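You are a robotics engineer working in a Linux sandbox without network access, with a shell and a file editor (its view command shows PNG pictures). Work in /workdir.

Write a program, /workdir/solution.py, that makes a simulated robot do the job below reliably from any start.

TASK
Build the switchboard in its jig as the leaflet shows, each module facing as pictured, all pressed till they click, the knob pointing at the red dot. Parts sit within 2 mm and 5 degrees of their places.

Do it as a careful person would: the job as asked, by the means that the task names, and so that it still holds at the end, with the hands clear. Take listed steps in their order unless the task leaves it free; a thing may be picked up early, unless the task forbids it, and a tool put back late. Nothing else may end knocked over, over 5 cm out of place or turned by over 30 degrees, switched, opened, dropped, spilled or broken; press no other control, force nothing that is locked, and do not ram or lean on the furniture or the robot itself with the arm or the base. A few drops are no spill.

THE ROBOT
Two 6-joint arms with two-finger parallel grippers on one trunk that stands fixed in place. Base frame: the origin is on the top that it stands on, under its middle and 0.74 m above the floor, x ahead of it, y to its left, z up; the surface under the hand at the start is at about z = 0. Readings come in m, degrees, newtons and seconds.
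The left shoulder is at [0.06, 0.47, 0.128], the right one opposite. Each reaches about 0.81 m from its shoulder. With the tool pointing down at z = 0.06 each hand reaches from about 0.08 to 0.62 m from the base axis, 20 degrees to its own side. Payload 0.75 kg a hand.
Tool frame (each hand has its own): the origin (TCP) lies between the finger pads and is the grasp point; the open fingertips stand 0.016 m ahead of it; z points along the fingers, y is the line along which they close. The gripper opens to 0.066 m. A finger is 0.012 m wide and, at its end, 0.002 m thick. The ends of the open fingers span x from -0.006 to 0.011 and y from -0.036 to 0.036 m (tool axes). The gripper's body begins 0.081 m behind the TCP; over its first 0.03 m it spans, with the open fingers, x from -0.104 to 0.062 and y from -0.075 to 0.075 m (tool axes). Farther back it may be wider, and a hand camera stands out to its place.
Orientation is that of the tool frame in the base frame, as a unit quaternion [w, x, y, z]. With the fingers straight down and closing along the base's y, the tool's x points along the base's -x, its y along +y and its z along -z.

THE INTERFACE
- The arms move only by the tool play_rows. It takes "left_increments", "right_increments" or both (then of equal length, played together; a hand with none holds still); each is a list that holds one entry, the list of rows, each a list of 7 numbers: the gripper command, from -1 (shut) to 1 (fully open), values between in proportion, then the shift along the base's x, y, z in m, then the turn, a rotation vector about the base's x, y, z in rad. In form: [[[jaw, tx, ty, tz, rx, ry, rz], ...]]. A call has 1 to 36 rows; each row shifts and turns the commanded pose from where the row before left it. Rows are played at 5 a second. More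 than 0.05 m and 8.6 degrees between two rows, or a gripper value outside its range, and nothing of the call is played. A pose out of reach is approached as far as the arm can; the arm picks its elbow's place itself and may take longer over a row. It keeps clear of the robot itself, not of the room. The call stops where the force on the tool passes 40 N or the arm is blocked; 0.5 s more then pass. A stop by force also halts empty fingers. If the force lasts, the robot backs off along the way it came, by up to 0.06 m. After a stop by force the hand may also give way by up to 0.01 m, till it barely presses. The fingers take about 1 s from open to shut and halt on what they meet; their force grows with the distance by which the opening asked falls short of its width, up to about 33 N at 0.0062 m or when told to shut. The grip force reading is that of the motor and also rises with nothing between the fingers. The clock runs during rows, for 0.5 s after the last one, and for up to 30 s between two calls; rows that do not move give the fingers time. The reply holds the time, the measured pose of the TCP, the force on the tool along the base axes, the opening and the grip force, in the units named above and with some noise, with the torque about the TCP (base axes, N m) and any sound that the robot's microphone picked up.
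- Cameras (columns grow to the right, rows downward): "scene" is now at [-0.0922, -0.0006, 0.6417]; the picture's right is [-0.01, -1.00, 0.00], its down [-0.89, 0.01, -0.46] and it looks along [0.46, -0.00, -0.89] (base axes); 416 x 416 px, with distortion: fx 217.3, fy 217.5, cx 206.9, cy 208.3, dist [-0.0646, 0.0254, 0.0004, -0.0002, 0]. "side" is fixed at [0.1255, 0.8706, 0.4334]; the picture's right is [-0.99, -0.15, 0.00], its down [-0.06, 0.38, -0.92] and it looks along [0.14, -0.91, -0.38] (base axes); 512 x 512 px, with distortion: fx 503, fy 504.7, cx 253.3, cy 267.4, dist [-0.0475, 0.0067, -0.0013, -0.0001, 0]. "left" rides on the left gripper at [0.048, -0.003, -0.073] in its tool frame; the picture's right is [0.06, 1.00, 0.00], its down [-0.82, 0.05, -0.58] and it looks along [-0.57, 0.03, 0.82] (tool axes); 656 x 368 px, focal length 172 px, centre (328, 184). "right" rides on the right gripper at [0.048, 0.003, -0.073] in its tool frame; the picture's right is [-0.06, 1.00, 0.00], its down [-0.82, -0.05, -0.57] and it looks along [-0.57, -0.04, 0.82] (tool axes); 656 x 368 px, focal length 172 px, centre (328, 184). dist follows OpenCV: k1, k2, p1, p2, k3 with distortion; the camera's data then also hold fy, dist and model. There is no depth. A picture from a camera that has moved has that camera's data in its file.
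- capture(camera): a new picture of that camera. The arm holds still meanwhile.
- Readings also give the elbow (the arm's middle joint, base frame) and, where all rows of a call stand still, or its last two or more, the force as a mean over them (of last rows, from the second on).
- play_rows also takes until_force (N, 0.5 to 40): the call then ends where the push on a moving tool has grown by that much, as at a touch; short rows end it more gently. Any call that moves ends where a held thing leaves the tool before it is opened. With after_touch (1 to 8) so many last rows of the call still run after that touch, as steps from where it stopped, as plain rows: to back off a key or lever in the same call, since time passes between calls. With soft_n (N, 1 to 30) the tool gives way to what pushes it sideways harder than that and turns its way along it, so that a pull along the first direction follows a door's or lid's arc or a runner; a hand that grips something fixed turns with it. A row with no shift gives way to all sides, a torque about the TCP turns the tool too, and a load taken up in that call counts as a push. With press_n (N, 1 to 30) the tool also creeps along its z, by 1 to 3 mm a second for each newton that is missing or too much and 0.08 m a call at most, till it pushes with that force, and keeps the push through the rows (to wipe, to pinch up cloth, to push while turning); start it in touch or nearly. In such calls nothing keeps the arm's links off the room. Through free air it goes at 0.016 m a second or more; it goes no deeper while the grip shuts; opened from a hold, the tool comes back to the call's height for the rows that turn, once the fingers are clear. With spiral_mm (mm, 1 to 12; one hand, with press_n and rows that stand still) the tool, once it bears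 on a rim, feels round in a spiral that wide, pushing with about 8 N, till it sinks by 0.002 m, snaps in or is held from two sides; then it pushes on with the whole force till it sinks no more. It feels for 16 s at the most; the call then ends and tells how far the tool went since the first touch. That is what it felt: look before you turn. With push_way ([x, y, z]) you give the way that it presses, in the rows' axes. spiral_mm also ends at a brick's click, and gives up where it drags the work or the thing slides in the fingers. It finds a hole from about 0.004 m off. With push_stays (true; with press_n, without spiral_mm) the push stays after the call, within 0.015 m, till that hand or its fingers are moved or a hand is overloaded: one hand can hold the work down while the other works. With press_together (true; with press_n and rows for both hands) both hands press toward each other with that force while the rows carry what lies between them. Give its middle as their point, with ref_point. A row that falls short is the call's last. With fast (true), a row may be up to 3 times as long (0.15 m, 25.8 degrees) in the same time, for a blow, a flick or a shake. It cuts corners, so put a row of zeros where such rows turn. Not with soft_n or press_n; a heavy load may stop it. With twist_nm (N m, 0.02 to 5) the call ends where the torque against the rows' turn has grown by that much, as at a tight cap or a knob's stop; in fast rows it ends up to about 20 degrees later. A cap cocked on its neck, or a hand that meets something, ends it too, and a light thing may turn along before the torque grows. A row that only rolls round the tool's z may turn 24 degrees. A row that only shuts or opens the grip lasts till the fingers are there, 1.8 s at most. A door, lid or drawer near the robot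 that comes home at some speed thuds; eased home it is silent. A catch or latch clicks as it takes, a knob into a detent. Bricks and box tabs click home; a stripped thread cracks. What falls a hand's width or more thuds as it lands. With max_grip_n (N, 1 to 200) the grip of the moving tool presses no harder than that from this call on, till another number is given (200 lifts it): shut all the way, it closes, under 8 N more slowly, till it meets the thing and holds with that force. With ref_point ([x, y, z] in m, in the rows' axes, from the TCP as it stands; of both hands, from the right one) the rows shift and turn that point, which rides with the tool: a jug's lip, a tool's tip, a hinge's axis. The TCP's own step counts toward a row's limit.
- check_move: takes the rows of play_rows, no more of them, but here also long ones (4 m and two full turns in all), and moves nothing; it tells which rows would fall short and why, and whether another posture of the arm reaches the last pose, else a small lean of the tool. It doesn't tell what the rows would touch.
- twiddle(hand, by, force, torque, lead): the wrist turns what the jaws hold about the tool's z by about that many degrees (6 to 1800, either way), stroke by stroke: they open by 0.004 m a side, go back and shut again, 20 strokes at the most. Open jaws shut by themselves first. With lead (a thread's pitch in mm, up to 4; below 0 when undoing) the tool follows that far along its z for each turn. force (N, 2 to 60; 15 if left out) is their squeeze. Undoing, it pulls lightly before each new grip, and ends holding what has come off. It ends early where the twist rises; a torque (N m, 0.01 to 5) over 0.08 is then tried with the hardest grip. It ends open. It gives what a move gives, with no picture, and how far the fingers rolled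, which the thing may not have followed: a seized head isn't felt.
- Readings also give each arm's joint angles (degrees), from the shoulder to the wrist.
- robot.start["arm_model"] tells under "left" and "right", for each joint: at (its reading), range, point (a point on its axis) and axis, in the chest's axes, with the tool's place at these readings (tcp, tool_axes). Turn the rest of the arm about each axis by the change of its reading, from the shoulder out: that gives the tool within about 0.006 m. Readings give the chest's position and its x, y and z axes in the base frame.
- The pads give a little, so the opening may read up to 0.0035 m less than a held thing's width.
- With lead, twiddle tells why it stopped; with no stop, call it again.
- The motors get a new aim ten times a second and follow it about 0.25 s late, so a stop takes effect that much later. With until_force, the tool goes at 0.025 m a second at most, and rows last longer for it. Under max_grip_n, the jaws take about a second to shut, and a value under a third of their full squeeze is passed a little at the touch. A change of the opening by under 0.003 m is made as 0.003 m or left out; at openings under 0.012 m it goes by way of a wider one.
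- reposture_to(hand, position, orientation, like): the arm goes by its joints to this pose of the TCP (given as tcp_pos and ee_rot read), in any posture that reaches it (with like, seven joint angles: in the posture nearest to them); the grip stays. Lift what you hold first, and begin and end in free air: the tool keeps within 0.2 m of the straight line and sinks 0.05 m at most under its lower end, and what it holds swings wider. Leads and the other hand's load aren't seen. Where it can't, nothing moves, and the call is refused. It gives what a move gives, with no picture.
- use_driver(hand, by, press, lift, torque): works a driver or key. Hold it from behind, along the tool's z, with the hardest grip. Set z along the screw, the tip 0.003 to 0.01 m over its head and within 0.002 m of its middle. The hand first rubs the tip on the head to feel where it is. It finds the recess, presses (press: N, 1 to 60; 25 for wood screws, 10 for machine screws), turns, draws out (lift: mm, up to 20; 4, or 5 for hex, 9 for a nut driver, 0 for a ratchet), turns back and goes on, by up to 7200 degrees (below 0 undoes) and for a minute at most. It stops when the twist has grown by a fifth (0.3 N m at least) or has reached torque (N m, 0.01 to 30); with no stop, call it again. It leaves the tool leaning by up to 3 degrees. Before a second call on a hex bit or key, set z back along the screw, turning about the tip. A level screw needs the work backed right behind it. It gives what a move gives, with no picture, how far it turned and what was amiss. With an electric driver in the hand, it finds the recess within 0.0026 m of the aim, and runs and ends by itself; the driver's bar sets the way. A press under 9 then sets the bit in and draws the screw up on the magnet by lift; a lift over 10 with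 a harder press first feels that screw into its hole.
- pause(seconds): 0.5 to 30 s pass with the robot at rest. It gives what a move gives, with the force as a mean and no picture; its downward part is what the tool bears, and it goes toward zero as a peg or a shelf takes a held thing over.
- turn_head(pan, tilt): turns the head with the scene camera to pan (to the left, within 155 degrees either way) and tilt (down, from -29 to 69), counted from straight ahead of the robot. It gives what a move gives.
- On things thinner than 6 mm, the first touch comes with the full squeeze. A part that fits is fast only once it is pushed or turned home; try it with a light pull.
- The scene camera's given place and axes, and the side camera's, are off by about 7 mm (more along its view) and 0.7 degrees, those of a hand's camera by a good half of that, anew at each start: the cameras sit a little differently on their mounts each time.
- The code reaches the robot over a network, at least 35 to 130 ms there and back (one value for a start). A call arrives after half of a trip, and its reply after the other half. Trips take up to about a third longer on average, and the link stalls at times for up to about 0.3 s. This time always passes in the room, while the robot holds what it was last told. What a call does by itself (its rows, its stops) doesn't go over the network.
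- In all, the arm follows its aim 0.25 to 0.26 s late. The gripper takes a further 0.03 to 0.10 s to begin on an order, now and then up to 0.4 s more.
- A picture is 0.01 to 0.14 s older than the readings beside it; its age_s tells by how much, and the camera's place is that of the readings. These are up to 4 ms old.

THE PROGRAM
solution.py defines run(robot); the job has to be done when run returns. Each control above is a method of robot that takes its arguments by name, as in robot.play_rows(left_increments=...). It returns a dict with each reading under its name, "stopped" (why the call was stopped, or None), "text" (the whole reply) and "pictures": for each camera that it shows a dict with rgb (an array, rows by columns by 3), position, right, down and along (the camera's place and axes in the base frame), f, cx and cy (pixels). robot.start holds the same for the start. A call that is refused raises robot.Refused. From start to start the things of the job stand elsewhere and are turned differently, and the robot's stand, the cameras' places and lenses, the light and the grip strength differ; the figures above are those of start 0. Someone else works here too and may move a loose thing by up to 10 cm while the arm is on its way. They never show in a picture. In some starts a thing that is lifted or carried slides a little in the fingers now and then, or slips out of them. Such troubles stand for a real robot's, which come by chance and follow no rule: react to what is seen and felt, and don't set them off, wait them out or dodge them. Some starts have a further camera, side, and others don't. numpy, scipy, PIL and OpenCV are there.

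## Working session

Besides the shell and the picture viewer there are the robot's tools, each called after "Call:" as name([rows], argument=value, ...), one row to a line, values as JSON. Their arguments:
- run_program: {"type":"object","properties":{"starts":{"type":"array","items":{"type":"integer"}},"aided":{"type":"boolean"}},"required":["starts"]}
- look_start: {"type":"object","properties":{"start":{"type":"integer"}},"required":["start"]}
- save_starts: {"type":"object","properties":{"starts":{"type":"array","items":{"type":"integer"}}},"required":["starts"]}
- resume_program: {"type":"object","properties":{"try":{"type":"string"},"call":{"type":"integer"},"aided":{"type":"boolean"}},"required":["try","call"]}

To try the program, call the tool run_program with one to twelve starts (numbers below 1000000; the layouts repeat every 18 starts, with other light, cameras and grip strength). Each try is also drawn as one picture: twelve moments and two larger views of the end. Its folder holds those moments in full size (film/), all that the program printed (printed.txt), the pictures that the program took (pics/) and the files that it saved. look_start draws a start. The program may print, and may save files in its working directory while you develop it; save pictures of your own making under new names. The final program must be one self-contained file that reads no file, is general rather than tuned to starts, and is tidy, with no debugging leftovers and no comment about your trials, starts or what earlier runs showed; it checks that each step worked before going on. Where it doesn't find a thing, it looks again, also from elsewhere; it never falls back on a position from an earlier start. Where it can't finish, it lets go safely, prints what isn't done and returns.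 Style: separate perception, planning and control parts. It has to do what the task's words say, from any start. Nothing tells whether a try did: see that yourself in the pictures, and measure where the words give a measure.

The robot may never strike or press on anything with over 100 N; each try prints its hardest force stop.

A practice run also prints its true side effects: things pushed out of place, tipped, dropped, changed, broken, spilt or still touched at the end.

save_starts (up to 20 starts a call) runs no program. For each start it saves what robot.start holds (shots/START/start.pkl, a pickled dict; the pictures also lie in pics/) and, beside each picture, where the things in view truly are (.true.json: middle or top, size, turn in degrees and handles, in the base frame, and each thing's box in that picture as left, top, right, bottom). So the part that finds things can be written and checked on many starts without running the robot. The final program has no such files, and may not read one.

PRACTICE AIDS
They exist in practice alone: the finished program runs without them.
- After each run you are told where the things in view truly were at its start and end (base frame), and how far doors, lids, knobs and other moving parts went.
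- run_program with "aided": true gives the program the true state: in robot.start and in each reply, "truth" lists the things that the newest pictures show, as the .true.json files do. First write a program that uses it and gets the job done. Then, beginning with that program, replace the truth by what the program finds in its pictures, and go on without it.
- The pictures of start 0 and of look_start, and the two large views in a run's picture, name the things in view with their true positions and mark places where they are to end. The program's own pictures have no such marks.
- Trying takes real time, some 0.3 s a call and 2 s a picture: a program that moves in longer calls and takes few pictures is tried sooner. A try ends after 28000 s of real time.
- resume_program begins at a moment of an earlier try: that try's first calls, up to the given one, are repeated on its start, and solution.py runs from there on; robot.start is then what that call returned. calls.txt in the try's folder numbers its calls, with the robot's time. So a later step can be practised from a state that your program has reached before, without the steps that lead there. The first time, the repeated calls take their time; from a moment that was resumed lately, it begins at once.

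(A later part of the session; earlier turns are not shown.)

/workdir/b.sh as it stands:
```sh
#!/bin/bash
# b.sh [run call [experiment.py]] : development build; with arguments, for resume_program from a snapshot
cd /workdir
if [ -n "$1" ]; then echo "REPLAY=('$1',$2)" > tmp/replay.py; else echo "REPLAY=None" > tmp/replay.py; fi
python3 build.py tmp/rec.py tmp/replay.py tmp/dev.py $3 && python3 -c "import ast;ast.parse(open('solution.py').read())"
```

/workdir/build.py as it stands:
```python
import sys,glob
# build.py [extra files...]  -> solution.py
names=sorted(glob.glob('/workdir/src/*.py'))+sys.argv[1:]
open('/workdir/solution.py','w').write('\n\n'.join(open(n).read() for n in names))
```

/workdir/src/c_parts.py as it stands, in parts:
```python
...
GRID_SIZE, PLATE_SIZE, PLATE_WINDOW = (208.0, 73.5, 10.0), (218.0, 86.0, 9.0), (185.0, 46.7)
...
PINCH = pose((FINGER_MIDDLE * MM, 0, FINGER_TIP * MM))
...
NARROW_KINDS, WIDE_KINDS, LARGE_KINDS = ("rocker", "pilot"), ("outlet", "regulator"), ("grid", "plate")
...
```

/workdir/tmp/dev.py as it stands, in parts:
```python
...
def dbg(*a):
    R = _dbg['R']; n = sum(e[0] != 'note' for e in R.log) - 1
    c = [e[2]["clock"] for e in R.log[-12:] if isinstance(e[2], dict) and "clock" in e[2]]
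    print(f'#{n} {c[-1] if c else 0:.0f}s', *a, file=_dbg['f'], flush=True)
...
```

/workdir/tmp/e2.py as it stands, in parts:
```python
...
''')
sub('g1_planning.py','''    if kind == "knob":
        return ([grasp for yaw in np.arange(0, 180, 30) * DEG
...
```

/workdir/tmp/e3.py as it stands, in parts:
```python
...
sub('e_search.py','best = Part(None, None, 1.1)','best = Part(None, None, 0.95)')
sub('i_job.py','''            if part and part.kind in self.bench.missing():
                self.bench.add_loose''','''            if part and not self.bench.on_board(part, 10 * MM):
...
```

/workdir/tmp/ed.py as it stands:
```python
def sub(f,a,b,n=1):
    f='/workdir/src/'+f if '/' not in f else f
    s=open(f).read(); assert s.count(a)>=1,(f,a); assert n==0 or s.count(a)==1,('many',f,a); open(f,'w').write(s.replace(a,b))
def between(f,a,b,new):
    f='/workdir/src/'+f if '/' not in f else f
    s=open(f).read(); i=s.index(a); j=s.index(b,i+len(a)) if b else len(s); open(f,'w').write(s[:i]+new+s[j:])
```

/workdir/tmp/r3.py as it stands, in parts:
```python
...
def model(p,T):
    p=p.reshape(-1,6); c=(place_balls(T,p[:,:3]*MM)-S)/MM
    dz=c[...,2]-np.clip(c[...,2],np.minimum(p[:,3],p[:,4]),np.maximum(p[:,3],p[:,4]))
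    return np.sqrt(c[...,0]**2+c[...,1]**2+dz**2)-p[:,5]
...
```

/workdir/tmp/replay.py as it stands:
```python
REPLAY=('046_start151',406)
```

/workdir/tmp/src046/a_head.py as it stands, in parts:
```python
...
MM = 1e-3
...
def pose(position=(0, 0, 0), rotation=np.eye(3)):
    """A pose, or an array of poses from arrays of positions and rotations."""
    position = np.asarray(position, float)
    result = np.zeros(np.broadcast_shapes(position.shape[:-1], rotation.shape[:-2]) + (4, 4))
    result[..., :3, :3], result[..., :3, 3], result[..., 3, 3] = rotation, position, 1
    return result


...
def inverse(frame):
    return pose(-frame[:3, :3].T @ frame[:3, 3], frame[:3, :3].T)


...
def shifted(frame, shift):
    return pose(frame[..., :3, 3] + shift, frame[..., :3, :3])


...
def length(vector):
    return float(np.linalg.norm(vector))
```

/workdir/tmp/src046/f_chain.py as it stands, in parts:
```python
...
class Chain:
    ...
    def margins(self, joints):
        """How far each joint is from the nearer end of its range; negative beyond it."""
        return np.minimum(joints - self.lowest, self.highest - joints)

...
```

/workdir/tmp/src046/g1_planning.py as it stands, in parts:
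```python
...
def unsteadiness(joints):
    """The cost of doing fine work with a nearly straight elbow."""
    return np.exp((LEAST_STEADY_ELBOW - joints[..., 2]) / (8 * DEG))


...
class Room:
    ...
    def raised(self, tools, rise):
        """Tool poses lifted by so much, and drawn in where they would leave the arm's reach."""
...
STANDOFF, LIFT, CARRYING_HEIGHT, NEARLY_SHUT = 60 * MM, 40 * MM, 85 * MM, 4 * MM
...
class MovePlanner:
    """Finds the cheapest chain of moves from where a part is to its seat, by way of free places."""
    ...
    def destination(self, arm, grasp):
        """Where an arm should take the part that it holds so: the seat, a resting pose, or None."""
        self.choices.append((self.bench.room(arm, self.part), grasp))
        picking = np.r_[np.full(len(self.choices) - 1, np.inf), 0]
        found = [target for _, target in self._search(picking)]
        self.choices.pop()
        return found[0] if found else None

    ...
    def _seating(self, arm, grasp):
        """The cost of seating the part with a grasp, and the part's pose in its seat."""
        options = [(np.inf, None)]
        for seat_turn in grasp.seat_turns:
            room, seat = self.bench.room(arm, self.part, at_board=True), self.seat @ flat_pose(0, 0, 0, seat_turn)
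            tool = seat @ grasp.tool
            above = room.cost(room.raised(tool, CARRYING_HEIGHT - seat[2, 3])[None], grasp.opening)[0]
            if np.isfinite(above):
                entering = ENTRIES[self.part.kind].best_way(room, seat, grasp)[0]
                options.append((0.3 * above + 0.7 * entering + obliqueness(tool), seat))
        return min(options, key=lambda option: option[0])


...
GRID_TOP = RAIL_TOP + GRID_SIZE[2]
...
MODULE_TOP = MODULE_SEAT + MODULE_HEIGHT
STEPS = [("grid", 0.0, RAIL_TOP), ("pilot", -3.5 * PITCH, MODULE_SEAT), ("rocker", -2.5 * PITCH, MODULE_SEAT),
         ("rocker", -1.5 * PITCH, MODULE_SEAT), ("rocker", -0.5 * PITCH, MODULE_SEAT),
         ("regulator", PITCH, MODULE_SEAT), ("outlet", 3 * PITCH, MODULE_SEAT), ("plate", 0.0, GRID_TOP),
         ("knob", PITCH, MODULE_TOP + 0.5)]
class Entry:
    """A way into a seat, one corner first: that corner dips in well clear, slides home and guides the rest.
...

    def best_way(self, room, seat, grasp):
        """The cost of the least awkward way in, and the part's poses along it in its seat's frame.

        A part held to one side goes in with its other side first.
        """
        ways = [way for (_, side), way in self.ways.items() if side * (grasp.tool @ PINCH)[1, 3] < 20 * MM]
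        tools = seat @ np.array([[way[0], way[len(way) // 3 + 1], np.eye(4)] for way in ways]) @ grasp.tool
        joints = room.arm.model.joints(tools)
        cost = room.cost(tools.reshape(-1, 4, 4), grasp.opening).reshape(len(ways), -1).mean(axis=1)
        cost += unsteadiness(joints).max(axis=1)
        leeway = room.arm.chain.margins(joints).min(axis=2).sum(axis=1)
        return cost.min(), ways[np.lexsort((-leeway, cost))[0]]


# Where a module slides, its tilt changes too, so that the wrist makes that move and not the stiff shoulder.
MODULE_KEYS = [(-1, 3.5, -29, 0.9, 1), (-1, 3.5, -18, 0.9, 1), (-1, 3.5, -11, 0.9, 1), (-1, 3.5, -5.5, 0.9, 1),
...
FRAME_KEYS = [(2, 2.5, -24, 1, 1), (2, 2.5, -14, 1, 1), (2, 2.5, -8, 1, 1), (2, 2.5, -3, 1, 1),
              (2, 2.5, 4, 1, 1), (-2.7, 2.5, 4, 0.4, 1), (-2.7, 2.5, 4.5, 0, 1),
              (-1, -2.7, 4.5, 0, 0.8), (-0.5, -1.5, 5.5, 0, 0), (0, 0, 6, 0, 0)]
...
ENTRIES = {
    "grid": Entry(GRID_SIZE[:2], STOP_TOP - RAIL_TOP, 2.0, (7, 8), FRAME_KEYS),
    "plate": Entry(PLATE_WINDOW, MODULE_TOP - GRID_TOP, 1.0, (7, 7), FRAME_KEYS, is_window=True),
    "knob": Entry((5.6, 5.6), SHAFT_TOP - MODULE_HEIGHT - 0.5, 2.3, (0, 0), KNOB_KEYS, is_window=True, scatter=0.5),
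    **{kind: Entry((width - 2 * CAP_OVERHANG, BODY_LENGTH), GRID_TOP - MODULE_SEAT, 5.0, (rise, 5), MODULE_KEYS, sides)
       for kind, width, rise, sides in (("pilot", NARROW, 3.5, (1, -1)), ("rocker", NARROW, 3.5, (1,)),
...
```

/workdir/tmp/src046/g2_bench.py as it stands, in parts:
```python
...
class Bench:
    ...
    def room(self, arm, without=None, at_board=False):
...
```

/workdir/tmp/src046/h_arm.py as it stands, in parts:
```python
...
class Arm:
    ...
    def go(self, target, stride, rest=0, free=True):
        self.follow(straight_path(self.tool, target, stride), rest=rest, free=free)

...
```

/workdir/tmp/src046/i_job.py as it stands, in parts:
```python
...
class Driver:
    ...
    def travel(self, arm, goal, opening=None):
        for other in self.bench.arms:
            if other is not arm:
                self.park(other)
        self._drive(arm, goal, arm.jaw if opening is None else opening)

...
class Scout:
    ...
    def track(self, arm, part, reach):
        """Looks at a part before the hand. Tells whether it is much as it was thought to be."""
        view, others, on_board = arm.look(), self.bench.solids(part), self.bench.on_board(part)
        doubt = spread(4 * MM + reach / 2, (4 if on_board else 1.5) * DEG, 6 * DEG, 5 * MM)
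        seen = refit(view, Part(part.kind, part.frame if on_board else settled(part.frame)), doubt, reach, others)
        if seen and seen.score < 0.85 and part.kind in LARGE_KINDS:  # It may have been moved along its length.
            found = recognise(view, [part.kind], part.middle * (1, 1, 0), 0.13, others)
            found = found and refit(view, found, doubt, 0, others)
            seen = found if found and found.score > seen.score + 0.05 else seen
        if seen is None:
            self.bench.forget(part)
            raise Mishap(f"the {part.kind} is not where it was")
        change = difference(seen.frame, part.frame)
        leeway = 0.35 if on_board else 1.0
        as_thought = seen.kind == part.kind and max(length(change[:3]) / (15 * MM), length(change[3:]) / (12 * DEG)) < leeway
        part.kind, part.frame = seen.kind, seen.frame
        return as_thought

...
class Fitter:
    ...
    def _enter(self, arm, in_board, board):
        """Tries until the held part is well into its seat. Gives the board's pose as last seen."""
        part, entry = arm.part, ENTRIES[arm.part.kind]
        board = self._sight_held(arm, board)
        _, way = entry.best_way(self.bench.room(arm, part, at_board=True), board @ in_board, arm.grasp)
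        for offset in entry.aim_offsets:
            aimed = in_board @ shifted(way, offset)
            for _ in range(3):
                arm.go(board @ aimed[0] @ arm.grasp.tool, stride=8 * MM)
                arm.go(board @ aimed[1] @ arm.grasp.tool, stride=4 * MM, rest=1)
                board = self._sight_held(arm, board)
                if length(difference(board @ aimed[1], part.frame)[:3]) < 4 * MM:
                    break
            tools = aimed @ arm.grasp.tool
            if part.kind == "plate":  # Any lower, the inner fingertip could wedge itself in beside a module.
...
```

```bash
cd /workdir; cut -c1-220 runs/048_start151/dbg.txt
```

```text
#408 652s    held plate -> 0.97 slip [-0.  -0.   0.  -0.  -0.1 -0. ]
#408 652s    sight board [-0.  -1.5 -0.5 -0.9 -0.2 -0.1] part in board [  -0.8    1.4   85.9   -0.9   -0.  -179.7]
#409 653s       step 2 to z 83.0 err [ 1.   0.9  1.7  0.1 -0.3] [-2.4  4.7 -0.6]
#410 654s       step 3 to z 73.0 err [ 0.1 -1.5 -1.1 -0.4  0.1] [-0.1  0.1  1. ]
#411 654s    held plate -> 0.94 slip [ 0.1 -0.   0.  -0.  -0.   0. ]
#411 654s    sight board [ 0.   0.4  0.6  0.2 -0.2  0. ] part in board [ -2.    1.7  71.2  -3.6  14.3 179.3]
#412 656s       step 2 to z 67.0 err [-0.8 -0.3  0.9  0.2  0.1] [ 1.  -1.   1.7]
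#413 657s       step 3 to z 62.0 err [ 0.5 -0.8  0.2 -0.1  0.1] [-0.4  1.2  0.5]
#414 658s       step 2 to z 58.5 err [ 1.6  0.9  2.6  0.1 -0.4] [ 0.7 -1.6  1. ]
#414 658s    target [-2.1  3.  58.5 -8.6 -2.2 -0. ] jerr [-0.01 -0.06 -0.3   0.05 -0.12 -0.3 ] aim [ 0.14 -0.35  0.06 -0.3  -0.13  0.45] margins [ 11.  30.  35.  88.  34. 133.]
#415 659s       step 2 to z 55.0 err [-0.4  1.1  1.2  0.2 -0.1] [-0.1 -0.6  1. ]
#415 659s    target [-2.1  3.  55.  -8.6 -2.2 -0. ] jerr [ 0.02 -0.21  0.19  0.23 -0.3  -0.44] aim [ 0.11 -0.04 -0.43 -0.48  0.05  0.59] margins [ 11.  30.  35.  88.  34. 133.]
#416 660s       step 2 to z 53.9 err [-2.3  1.3 -1.5  0.1  0.4] [-3.5  9.1 -1.8]
#416 660s    target [ 0.3  2.9 53.9 -8.6 -1.5 -0. ] jerr [ 0.03 -0.07  0.31  0.56 -0.12 -0.72] aim [-0.16 -0.16 -1.15 -0.51  0.21  0.57] margins [ 11.  29.  34.  89.  35. 134.]
#417 662s       step 2 to z 52.9 err [-4.2  2.7 -2.3 -0.1  0.6] [-3.6 14.   0. ]
#417 662s    target [ 2.7  2.9 52.9 -8.6 -0.9 -0. ] jerr [ 0.24 -0.18  0.61  0.51 -0.18 -0.92] aim [-0.37 -0.06 -1.46 -0.46  0.27  0.77] margins [ 11.  28.  32.  90.  36. 135.]
#418 663s       step 2 to z 51.6 err [-4.2  3.1 -2.  -0.3  0.6] [-5.5 14.2  0.5]
#418 663s    target [ 2.7  2.8 51.6 -8.6 -0.3 -0. ] jerr [ 0.38 -0.08  0.37  0.26  0.12 -0.83] aim [-0.51 -0.17 -1.22 -0.2  -0.02  0.68] margins [ 11.  28.  31.  90.  37. 135.]
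#419 664s       step 2 to z 50.8 err [-3.8  4.4 -1.  -0.1  0.5] [ 4.9 -2.8  0.5]
#419 664s    target [ 2.4  1.7 50.8 -8.2 -0.  -0. ] jerr [ 0.45 -0.04  0.13  0.33  0.22 -0.57] aim [-0.58 -2.55 -0.37 -0.27 -0.47  0.42] margins [ 10.  28.  32.  91.  37. 135.]
#420 665s       step 2 to z 50.6 err [-3.3  6.2 -0.2  0.1  0.1] [ 4.9 -5.5  0.6]
#420 665s    target [ 1.7 -0.4 50.6 -7.6 -0.  -0. ] jerr [ 0.59 -0.16  0.3   0.22 -0.24 -0.33] aim [-0.72 -2.42 -0.54 -0.16 -0.    0.18] margins [ 10.  28.  33.  91.  36. 136.]
#421 666s       step 2 to z 50.3 err [-2.8  6.9  0.2  0.7 -0.1] [ 6.6 -6.1  0.6]
#421 666s    target [ 1.  -2.5 50.3 -6.9 -0.  -0. ] jerr [ 0.5  -0.26  0.45  0.57 -0.61 -0.09] aim [-0.63 -2.31 -0.7  -0.5   0.35 -0.06] margins [ 10.  29.  34.  92.  35. 136.]
#422 667s       step 2 to z 48.8 err [-2.4  5.6  1.6  0.1 -0. ] [ 5.1 -4.4  1.2]
#422 667s    target [ 0.8 -2.2 48.8 -4.1 -0.  -0. ] jerr [ 0.57 -0.19  0.03  0.08  0.07  0.05] aim [-0.7  -2.37 -0.27  0.   -0.33 -0.2 ] margins [  9.  29.  35.  95.  32. 137.]
#423 669s       step 2 to z 47.3 err [ 0.7  0.9  4.7  0.3 -0.4] [ 2.9 -5.9  0.3]
#423 669s    target [ 0.6 -1.7 47.3 -1.4 -0.  -0. ] jerr [ 0.04 -0.41 -0.06  0.03  0.03  0.21] aim [-0.17 -2.13 -0.18  0.06 -0.29 -0.36] margins [  8.  30.  37.  98.  30. 139.]
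#424 670s       step 2 to z 48.0 err [ 1.   0.3  1.5 -0.1 -0.3] [ 2.  -4.2  0.1]
#424 670s    target [ 0.2 -0.7 48.   0.  -0.  -0. ] jerr [ 0.02 -0.04 -0.16 -0.12 -0.07 -0.19] aim [ 0.11 -1.84 -0.18  0.01 -0.07  0.34] margins [  7.  30.  38.  99.  29. 139.]
#425 671s       step 1 to z 48.0 err [ 0.9  0.1  1.2  0.1 -0.3] [ 1.3 -5.  -0.1]
#425 671s    target [-0. -0. 48.  0. -0. -0.] jerr [-0.04 -0.09  0.03  0.03 -0.27 -0.14] aim [ 0.17 -1.42 -0.27  0.07  0.34  0.29] margins [  7.  30.  38.  99.  29. 139.]
#426 671s    held plate -> 0.92 slip [ 0.5  0.1  0.  -0.6  1.7 -0.3]
#426 671s    sight board [-0.2  0.4 -0.3  0.2  0.6 -0.1] part in board [   0.1   -0.2   49.7   -2.     1.7 -179.2]
#426 671s ENTERED
#428 673s    held plate -> 0.92 slip [ 0. -0.  0. -0.  0.  0.]
#428 673s    sight board [-0.3 -0.7  0.4 -0.4  0.1  0.2] part in board [   0.1    1.1   70.7   -2.1    1.9 -179.8]
#429 674s       step 3 to z 83.0 err [ 0.6 -0.7  0.9  0.3  0.3] [-0.3  0.7 -3.3]
#430 676s       step 3 to z 73.0 err [ 0.1  1.1  4.9 -0.2 -0.4] [ 0.4 -0.7  2.3]
#431 676s    held plate -> 0.95 slip [-0.2 -0.   0.   0.1  0.1  0. ]
#431 676s    sight board [ 0.6 -0.7 -0.3 -0.2 -0.3 -0.1] part in board [ -2.2   3.9  78.3  -3.7  14.5 179.3]
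#432 677s       step 1 to z 83.0 err [-0.5 -0.4 -4.7 -0.1  0.5] [ 0.6  0.8 -4.2]
#433 678s       step 2 to z 73.0 err [ 0.1 -0.5  0.3  0.1 -0.2] [ 2.9 -5.1  0.2]
#434 678s    held plate -> 0.94 slip [-0.  0.  0.  0.  0. -0.]
#434 678s    sight board [ 0.3  0.2 -0.1  0.  -0.2  0. ] part in board [ -1.8   2.5  73.4  -3.8  13.7 179.3]
#435 679s       step 3 to z 67.0 err [-0.6  1.4  2.1  0.1 -0.2] [-1.7  2.5 -0.6]
#436 680s       step 3 to z 62.0 err [ 0.8 -1.3  1.5 -0.  -0.1] [0.6 0.1 1.4]
#437 682s       step 2 to z 58.5 err [-0.2 -0.5 -1.2 -0.  -0. ] [ 1.4 -2.   2.3]
#437 682s    target [-2.1  3.  58.5 -8.6 -2.2 -0. ] jerr [ 0.01  0.02  0.2  -0.19 -0.11  0.34] aim [ 0.12 -0.24 -0.45 -0.06 -0.14 -0.19] margins [ 12.  31.  37.  86.  32. 131.]
#438 683s       step 2 to z 55.0 err [-0.2  0.3 -0.6 -0.   0.1] [ 0.9 -0.3  1.1]
#438 683s    target [-2.1  3.  55.  -8.6 -2.2 -0. ] jerr [ 0.03  0.08 -0.05  0.03  0.05  0.  ] aim [ 0.05 -0.31 -0.19 -0.29 -0.3   0.15] margins [ 12.  31.  37.  86.  32. 131.]
#439 684s       step 2 to z 53.9 err [-2.4  1.2 -3.5 -0.1  0.3] [-3.7  9.7  0.3]
#439 684s    target [ 0.3  2.9 53.9 -8.6 -1.5 -0. ] jerr [ 0.16  0.03  0.55  0.06 -0.32 -0.12] aim [-0.29 -0.26 -1.39 -0.01  0.41 -0.03] margins [ 11.  30.  36.  87.  33. 132.]
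#440 685s       step 2 to z 52.9 err [-3.9  1.3 -3.6 -0.3  0.7] [-4.5 13.  -0.4]
#440 685s    target [ 2.7  2.9 52.9 -8.6 -0.9 -0. ] jerr [ 0.24  0.02  0.47  0.17  0.14 -0.35] aim [-0.37 -0.26 -1.31 -0.13 -0.05  0.2 ] margins [ 11.  29.  34.  87.  34. 133.]
#441 686s       step 2 to z 51.6 err [-3.6  1.5 -2.3 -0.5  0.5] [-4.6 14.7  0.8]
#441 686s    target [ 2.7  2.8 51.6 -8.6 -0.3 -0. ] jerr [ 0.35  0.01  0.28 -0.15  0.39 -0.16] aim [-0.48 -0.25 -1.12  0.2  -0.29  0.01] margins [ 11.  28.  34.  88.  34. 133.]
#442 687s       step 2 to z 50.8 err [-3.3  2.6 -1.2 -0.3  0.4] [ 2.6 -2.7 -0.3]
#442 687s    target [ 2.4  1.7 50.8 -8.2 -0.  -0. ] jerr [ 0.42 -0.02  0.16 -0.09  0.38 -0.06] aim [-0.55 -2.55 -0.4   0.14 -0.63 -0.09] margins [ 11.  29.  34.  89.  34. 134.]
#443 688s       step 2 to z 50.6 err [-2.7  4.7 -0.7 -0.1  0.4] [ 5.2 -4.2  0.5]
#443 688s    target [ 1.7 -0.4 50.6 -7.6  0.  -0. ] jerr [ 0.47  0.18 -0.31  0.31  0.49 -0.35] aim [-0.6  -2.74  0.07 -0.25 -0.74  0.2 ] margins [ 10.  29.  35.  89.  33. 134.]
#444 690s       step 2 to z 50.3 err [-2.6  5.5 -0.7 -0.1  0.1] [ 5.1 -6.   0. ]
#444 690s    target [ 1.  -2.5 50.3 -6.9 -0.  -0. ] jerr [ 0.6   0.09 -0.06 -0.01  0.15  0.  ] aim [-0.73 -2.64 -0.18  0.07 -0.4  -0.15] margins [ 10.  30.  36.  90.  32. 134.]
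#445 691s       step 2 to z 48.8 err [-2.3  4.4  2.   0.2  0. ] [ 5.2 -5.2  0.8]
#445 691s    target [ 0.8 -2.2 48.8 -4.1  0.  -0. ] jerr [ 0.4  -0.27  0.07  0.29  0.1  -0.15] aim [-0.53 -2.27 -0.31 -0.22 -0.36 -0.  ] margins [  9.  30.  37.  93.  30. 135.]
#446 692s       step 2 to z 47.3 err [-1.9  3.9  4.3 -0.1 -0.5] [ 3.8 -5.   2.9]
#446 692s    target [ 0.6 -1.7 47.3 -1.4  0.  -0. ] jerr [ 0.54 -0.62  0.39 -0.48 -0.16  0.38] aim [-0.67 -1.9  -0.63  0.57 -0.11 -0.53] margins [  8.  31.  39.  96.  27. 136.]
#447 693s       step 2 to z 48.0 err [-1.3  3.2  3.9 -0.3 -0.3] [ 0.2  3.8 10.6]
#447 693s    target [ 0.2 -0.7 48.  -0.   0.  -0. ] jerr [ 0.47 -0.4  -0.02 -0.46  0.25  0.15] aim [-0.34  0.18 -0.32  0.33 -0.37  0.  ] margins [  8.  31.  40.  97.  26. 137.]
#448 694s       step 1 to z 48.0 err [-1.1  2.6  3.9 -0.1 -0.3] [ 0.   4.8 10.7]
#448 694s    target [-0. -0. 48. -0.  0. -0.] jerr [ 0.33 -0.44  0.07 -0.21  0.09 -0.1 ] aim [-0.46  0.22 -0.38  0.31 -0.36  0.01] margins [  8.  31.  40.  97.  26. 137.]
#449 694s    held plate -> 0.92 slip [ 0.2  0.   0.  -0.2  0.4 -0.2]
#449 694s    sight board [-0.6  0.3 -0.2  0.2  0.5 -0.1] part in board [  -1.4    2.7   52.1    0.2    0.7 -179.1]
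#450 696s       step 7 to z 79.1 err [-1.3 -2.4 -4.8 -0.4  0.4] [ 0.  -1.2 -4.6]
#450 696s NO the plate does not enter its seat
#450 696s END cpu 4s
```

```bash
cd /workdir; cat > tmp/x1.py <<'E'
def experiment(job):
    kind, x, z = STEPS[7]
    seat = job.bench.jig.frame @ pose((x * MM, 0, z * MM))
    arm = next(a for a in job.bench.arms if a.part)
    target = MovePlanner(job.bench, arm.part, seat).destination(arm, arm.grasp)
    board = job.bench.jig.frame; in_board = inverse(board) @ target
    job.driver.travel(arm, job.bench.room(arm).raised(target @ arm.grasp.tool, CARRYING_HEIGHT - target[2, 3]))
    soft = FRAME_KEYS[:4] + [(2, 2.5, 4, 1, 1), (-1.7, -2.7, 4, 1, 1), (-2.2, -2.7, 4.5, 0.3, 0.8), (-0.5, -1.5, 5.5, 0, 0), (0, 0, 6, 0, 0)]
    yfirst = FRAME_KEYS[:4] + [(2, 2.5, 4, 1, 1), (2, -2.7, 4, 1, 1), (-2.2, -1.7, 4.5, 0.6, 1), (-2.2, -1.7, 4.5, 0, 0.8), (-0.5, -1.5, 5.5, 0, 0), (0, 0, 6, 0, 0)]
    for name, keys, sides in (('other', FRAME_KEYS, (-1,)), ('other', FRAME_KEYS, (-1,)), ('diag', soft, (1,)), ('diag', soft, (1,)), ('diag other', soft, (-1,)), ('yfirst', yfirst, (1,)), ('yfirst', yfirst, (1,)), ('yfirst other', yfirst, (-1,))):
        e = ENTRIES['plate'] = Entry(PLATE_WINDOW, MODULE_TOP - GRID_TOP, 1.0, (7, 7), keys, sides, is_window=True)
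        e.aim_offsets = e.aim_offsets[:1]
        dbg('TRY', name)
        try:
            job.fitter._enter(arm, in_board, board); dbg('ENTERED', name)
            arm.go(shifted(arm.tool, 25 * MM * Z), stride=4 * MM)
        except Mishap as m: dbg('NO', name, m)
E
./b.sh 046_start151 406 tmp/x1.py
```

```text
(no output)
```

Call:
resume_program(try="046_start151", call=406)

```text
start 151: the program ran to its end; ended at 754 s after 73 calls; force stops 0; side effects: board plate is still touched; picture: runs/049_start151/film.png
truly, at the start (base frame, m): module grid middle [0.17, 0.204, 0.005], turned -129.0 degrees; pilot light middle [0.377, -0.433, 0.011], turned -154.0 degrees; rocker switch middle [0.173, -0.065, 0.011], turned 14.0 degrees; rocker switch middle [0.008, -0.333, 0.011], turned -99.0 degrees; rocker switch middle [0.2, -0.181, 0.011], turned 111.0 degrees; fan regulator middle [0.211, -0.355, 0.019], turned -54.0 degrees; outlet module middle [0.31, -0.34, 0.015], turned 9.0 degrees; regulator knob middle [0.378, -0.189, 0.007], turned 84.0 degrees; face plate middle [0.47, 0.24, 0.005], turned -54.0 degrees; switchboard leaflet middle [0.586, -0.167, 0.133], turned -93.0 degrees
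truly, at the end (base frame, m): module grid middle [0.288, -0.08, 0.035], turned -90.0 degrees; pilot light middle [0.289, 0.0, 0.039], turned 90.0 degrees; rocker switch middle [0.288, -0.046, 0.039], turned -90.0 degrees; rocker switch middle [0.288, -0.069, 0.039], turned -90.0 degrees; rocker switch middle [0.288, -0.023, 0.039], turned -90.0 degrees; fan regulator middle [0.288, -0.103, 0.041], turned -90.0 degrees; outlet module middle [0.288, -0.149, 0.037], turned -90.0 degrees; regulator knob middle [0.378, -0.189, 0.007], turned 84.0 degrees; face plate middle [0.289, -0.083, 0.077], turned -90.0 degrees; switchboard leaflet middle [0.586, -0.167, 0.133], turned -93.0 degrees
```

```bash
cd /workdir; grep -E "TRY|ENTERED|NO |step 2[0-9]|step 1[0-9]|sight board" runs/049_start151/dbg.txt | cut -c1-200
```

```text
#407 652s TRY other
#408 652s    sight board [-0.5 -0.9  0.1 -0.4 -0.2 -0. ] part in board [  0.1   2.   86.3   0.2  -0.1 179.9]
#411 654s    sight board [ 0.8 -0.  -0.1 -0.  -0.4 -0.1] part in board [   1.9    2.    73.4   -3.7  -14.1 -179.1]
#414 662s       step 23 to z 48.0 err [-1.1  0.4  1.3 -0.1 -0.1] [-1.7  4.1 -1.1]
#415 662s    sight board [-0.2  0.  -0.   0.2  0.  -0. ] part in board [  -1.8    0.6   49.2    0.1   -0.  -179.7]
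#415 662s ENTERED other
#416 665s TRY other
#417 665s    sight board [-0.4 -1.3  0.  -0.5 -0.3  0.1] part in board [  -2.1    1.6   70.6   -0.3    0.6 -179.5]
#420 668s    sight board [ 0.6  0.   0.  -0.  -0.4 -0. ] part in board [  1.7   3.4  73.1   3.5  14.6 179.3]
#423 675s       step 23 to z 47.9 err [-1.6  0.5  2.3 -0.4  0.2] [-3.6  8.7 -1.6]
#424 675s    sight board [-0.3  0.6  0.3  0.4  0.5 -0.2] part in board [  -1.7    0.4   49.7    0.5    0.2 -179.4]
#424 675s ENTERED other
#425 677s TRY diag
#426 677s    sight board [ 0.1 -0.8  0.5 -0.3  0.  -0. ] part in board [  -1.5    0.1   74.6   -0.1   -0.1 -179.3]
#429 680s    sight board [ 0.6 -0.1 -0.2  0.  -0.4  0.1] part in board [  -2.2    3.    71.3    2.9  -14.5 -179.4]
#432 687s       step 20 to z 47.8 err [ 0.3  0.8  4.8 -0.2 -0.2] [ 1.8 -4.3 -1.2]
#433 687s    sight board [-0.9  0.2 -0.3  0.   0.5 -0.2] part in board [   0.2    1.3   52.8   -0.2    0.3 -179. ]
#434 690s NO diag the plate does not enter its seat
#434 690s TRY diag
#435 690s    sight board [-0.2 -1.3  0.4 -0.5  0.1 -0.1] part in board [   0.5    1.2   77.8   -0.9    0.3 -179.1]
#438 692s    sight board [ 0.8 -0.  -0.2  0.  -0.4  0.1] part in board [  -3.5    3.1   73.5    3.4  -14.4 -179.2]
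#441 699s       step 20 to z 47.9 err [ 1.5 -1.   2.7  0.  -0.2] [ 1.7 -7.5  0.1]
#442 699s    sight board [-0.7  0.5 -0.2  0.1  0.4 -0.1] part in board [   1.6   -0.4   51.3   -1.4    1.4 -179.8]
#443 702s NO diag the plate does not enter its seat
#443 702s TRY diag other
#444 702s    sight board [-0.1 -0.8  0.1 -0.6 -0.2  0.2] part in board [   1.2    0.2   76.2   -1.9    1.2 -179.9]
#447 704s    sight board [ 0.3 -0.1 -0.1  0.1 -0.3  0. ] part in board [  3.3   2.5  74.3   3.6  14.3 179.1]
#450 712s       step 20 to z 48.0 err [-1.3 -0.3  0.8 -0.2  0.2] [-2.7  5.4 -1. ]
#451 712s    sight board [-0.2 -0.1 -0.1  0.2  0.2 -0.3] part in board [  -1.7   -0.3   48.7    0.2    0.  -179.6]
#451 712s ENTERED diag other
#452 714s TRY yfirst
#453 714s    sight board [-0.3 -1.1  0.3 -0.4 -0.2  0. ] part in board [  -2.5    0.2   70.7   -0.7    0.1 -180. ]
#456 717s    sight board [ 0.6 -0.1 -0.4 -0.  -0.3 -0.1] part in board [  -2.2    3.    74.3    3.3  -14.1 -179. ]
#459 725s       step 24 to z 47.9 err [-1.1  1.4  4.1 -0.3 -0.4] [ 1.3 -0.3  1.7]
#460 725s    sight board [-0.4  0.2  0.2  0.1  0.2  0.1] part in board [  -1.1    1.6   51.9    0.3   -0.3 -179.1]
#461 727s NO yfirst the plate does not enter its seat
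#461 727s TRY yfirst
#462 727s    sight board [-0.1 -1.2  0.2 -0.5 -0.2  0. ] part in board [  -1.6    0.4   74.6   -0.1   -0.4 -179.2]
#465 730s    sight board [ 0.2 -0.3 -0.2 -0.1 -0.2 -0. ] part in board [ -2.    4.2  72.2  -3.8  13.9 179.3]
#468 738s       step 24 to z 48.0 err [-1.   0.5  1.3 -0.3  0.2] [ 1.  -3.9  2. ]
#469 738s    sight board [ 0.1  0.6  0.2  0.4 -0.1 -0.2] part in board [  -1.3    0.6   49.4   -1.9    0.  -179.6]
#469 738s ENTERED yfirst
#470 740s TRY yfirst other
#471 740s    sight board [-0.2 -1.   0.4 -0.6 -0.3  0.1] part in board [ -2.2   0.8  70.3   2.9  -0.7 179.9]
#474 743s    sight board [ 0.2 -0.2 -0.3  0.1 -0.1 -0.1] part in board [   2.3    3.4   75.    -3.   -14.1 -179.1]
#477 751s       step 24 to z 48.0 err [-0.5  1.1  1.8  0.2 -0.1] [-2.4  5.9 -1.8]
#478 751s    sight board [-0.   0.5 -0.1  0.1  0.3 -0.2] part in board [  -0.2    1.    50.4   -2.     1.7 -180. ]
#478 751s ENTERED yfirst other
```

```bash
cd /workdir/tmp; grep -n "best_way" ../src/* *.py | cut -c1-170; python3 - <<'E'
from ed import *
between('g1_planning.py','    def best_way(self, room, seat, grasp):','# Where a module slides','''    def open_ways(self, room, seat, grasp):
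        """The least cost of a way in, and the possible ways, best first, as the part's poses in its seat's frame.

        A part held to one side goes in with its other side first.
        """
        ways = [way for (_, side), way in self.ways.items() if side * (grasp.tool @ PINCH)[1, 3] < 20 * MM]
        tools = seat @ np.array([[way[0], way[len(way) // 3 + 1], np.eye(4)] for way in ways]) @ grasp.tool
        joints = room.arm.model.joints(tools)
        cost = room.cost(tools.reshape(-1, 4, 4), grasp.opening).reshape(len(ways), -1).mean(axis=1)
        cost += unsteadiness(joints).max(axis=1)
        leeway = room.arm.chain.margins(joints).min(axis=2).sum(axis=1)
        ranking = np.lexsort((-leeway, cost))
        return cost.min(), [ways[index] for index in ranking[:max(np.isfinite(cost).sum(), 1)]]


''')
sub('g1_planning.py','.best_way(room, seat, grasp)[0]','.open_ways(room, seat, grasp)[0]')
sub('i_job.py','''        _, way = entry.best_way(self.bench.room(arm, part, at_board=True), board @ in_board, arm.grasp)
        for offset in entry.aim_offsets:
''','''        _, ways = entry.open_ways(self.bench.room(arm, part, at_board=True), board @ in_board, arm.grasp)
        for attempt, offset in enumerate(entry.aim_offsets):
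            way = ways[attempt // 2 % len(ways)]
''')
sub('i_job.py','''        if seen and seen.score < 0.85 and part.kind in LARGE_KINDS:  # It may have been moved along its length.''',
'''        if seen and seen.score < 0.85 and part.kind in LARGE_KINDS and not on_board:  # It may have moved lengthwise.''')
E
cat ed.py; grep -n -A22 "def open_ways" ../src/g1_planning.py
```

```text
../src/g1_planning.py:419:                entering = ENTRIES[self.part.kind].best_way(room, seat, grasp)[0]
../src/g1_planning.py:469:    def best_way(self, room, seat, grasp):
../src/i_job.py:352:        _, way = entry.best_way(self.bench.room(arm, part, at_board=True), board @ in_board, arm.grasp)
e9.py:49:sub('g1_planning.py','''    def best_way(self, room''','''    def has_entered(self, frame):
e9.py:54:    def best_way(self, room''')
e9.py:181:        _, way = entry.best_way(self.bench.room(arm, part, at_board=True), board @ in_board, arm.grasp)
sol_keep.py:1306:                entering = ENTRIES[self.part.kind].best_way(room, seat, grasp)[0]
sol_keep.py:1353:    def best_way(self, room, seat, grasp):
sol_keep.py:1946:        _, way = entry.best_way(self.bench.room(arm, part, at_board=True), board @ in_board, arm.grasp)
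def sub(f,a,b,n=1):
    f='/workdir/src/'+f if '/' not in f else f
    s=open(f).read(); assert s.count(a)>=1,(f,a); assert n==0 or s.count(a)==1,('many',f,a); open(f,'w').write(s.replace(a,b))
def between(f,a,b,new):
    f='/workdir/src/'+f if '/' not in f else f
    s=open(f).read(); i=s.index(a); j=s.index(b,i+len(a)) if b else len(s); open(f,'w').write(s[:i]+new+s[j:])
469:    def open_ways(self, room, seat, grasp):
470-        """The least cost of a way in, and the possible ways, best first, as the part's poses in its seat's frame.
471-
472-        A part held to one side goes in with its other side first.
473-        """
474-        ways = [way for (_, side), way in self.ways.items() if side * (grasp.tool @ PINCH)[1, 3] < 20 * MM]
475-        tools = seat @ np.array([[way[0], way[len(way) // 3 + 1], np.eye(4)] for way in ways]) @ grasp.tool
476-        joints = room.arm.model.joints(tools)
477-        cost = room.cost(tools.reshape(-1, 4, 4), grasp.opening).reshape(len(ways), -1).mean(axis=1)
478-        cost += unsteadiness(joints).max(axis=1)
479-        leeway = room.arm.chain.margins(joints).min(axis=2).sum(axis=1)
480-        ranking = np.lexsort((-leeway, cost))
481-        return cost.min(), [ways[index] for index in ranking[:max(np.isfinite(cost).sum(), 1)]]
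482-
483-
484-# Where a module slides, its tilt changes too, so that the wrist makes that move and not the stiff shoulder.
485-MODULE_KEYS = [(-1, 3.5, -29, 0.9, 1), (-1, 3.5, -18, 0.9, 1), (-1, 3.5, -11, 0.9, 1), (-1, 3.5, -5.5, 0.9, 1),
486-               (3.3, 3.5, -2.5, 1, 1), (3.3, 3.5, 2.8, 1, 1), (-3, -3, 3.3, 0.82, 0.75),
487-               (-3, -3, 7.5, 0.35, 0.35), (-1.5, -1.5, 9.5, 0, 0), (0, 0, 12, 0, 0)]
488-FRAME_KEYS = [(2, 2.5, -24, 1, 1), (2, 2.5, -14, 1, 1), (2, 2.5, -8, 1, 1), (2, 2.5, -3, 1, 1),
489-              (2, 2.5, 4, 1, 1), (-2.7, 2.5, 4, 0.4, 1), (-2.7, 2.5, 4.5, 0, 1),
490-              (-1, -2.7, 4.5, 0, 0.8), (-0.5, -1.5, 5.5, 0, 0), (0, 0, 6, 0, 0)]
491-KNOB_KEYS = [(0, 0, depth, 0, 0) for depth in (-22, -13, -9, -6, 5)]
```

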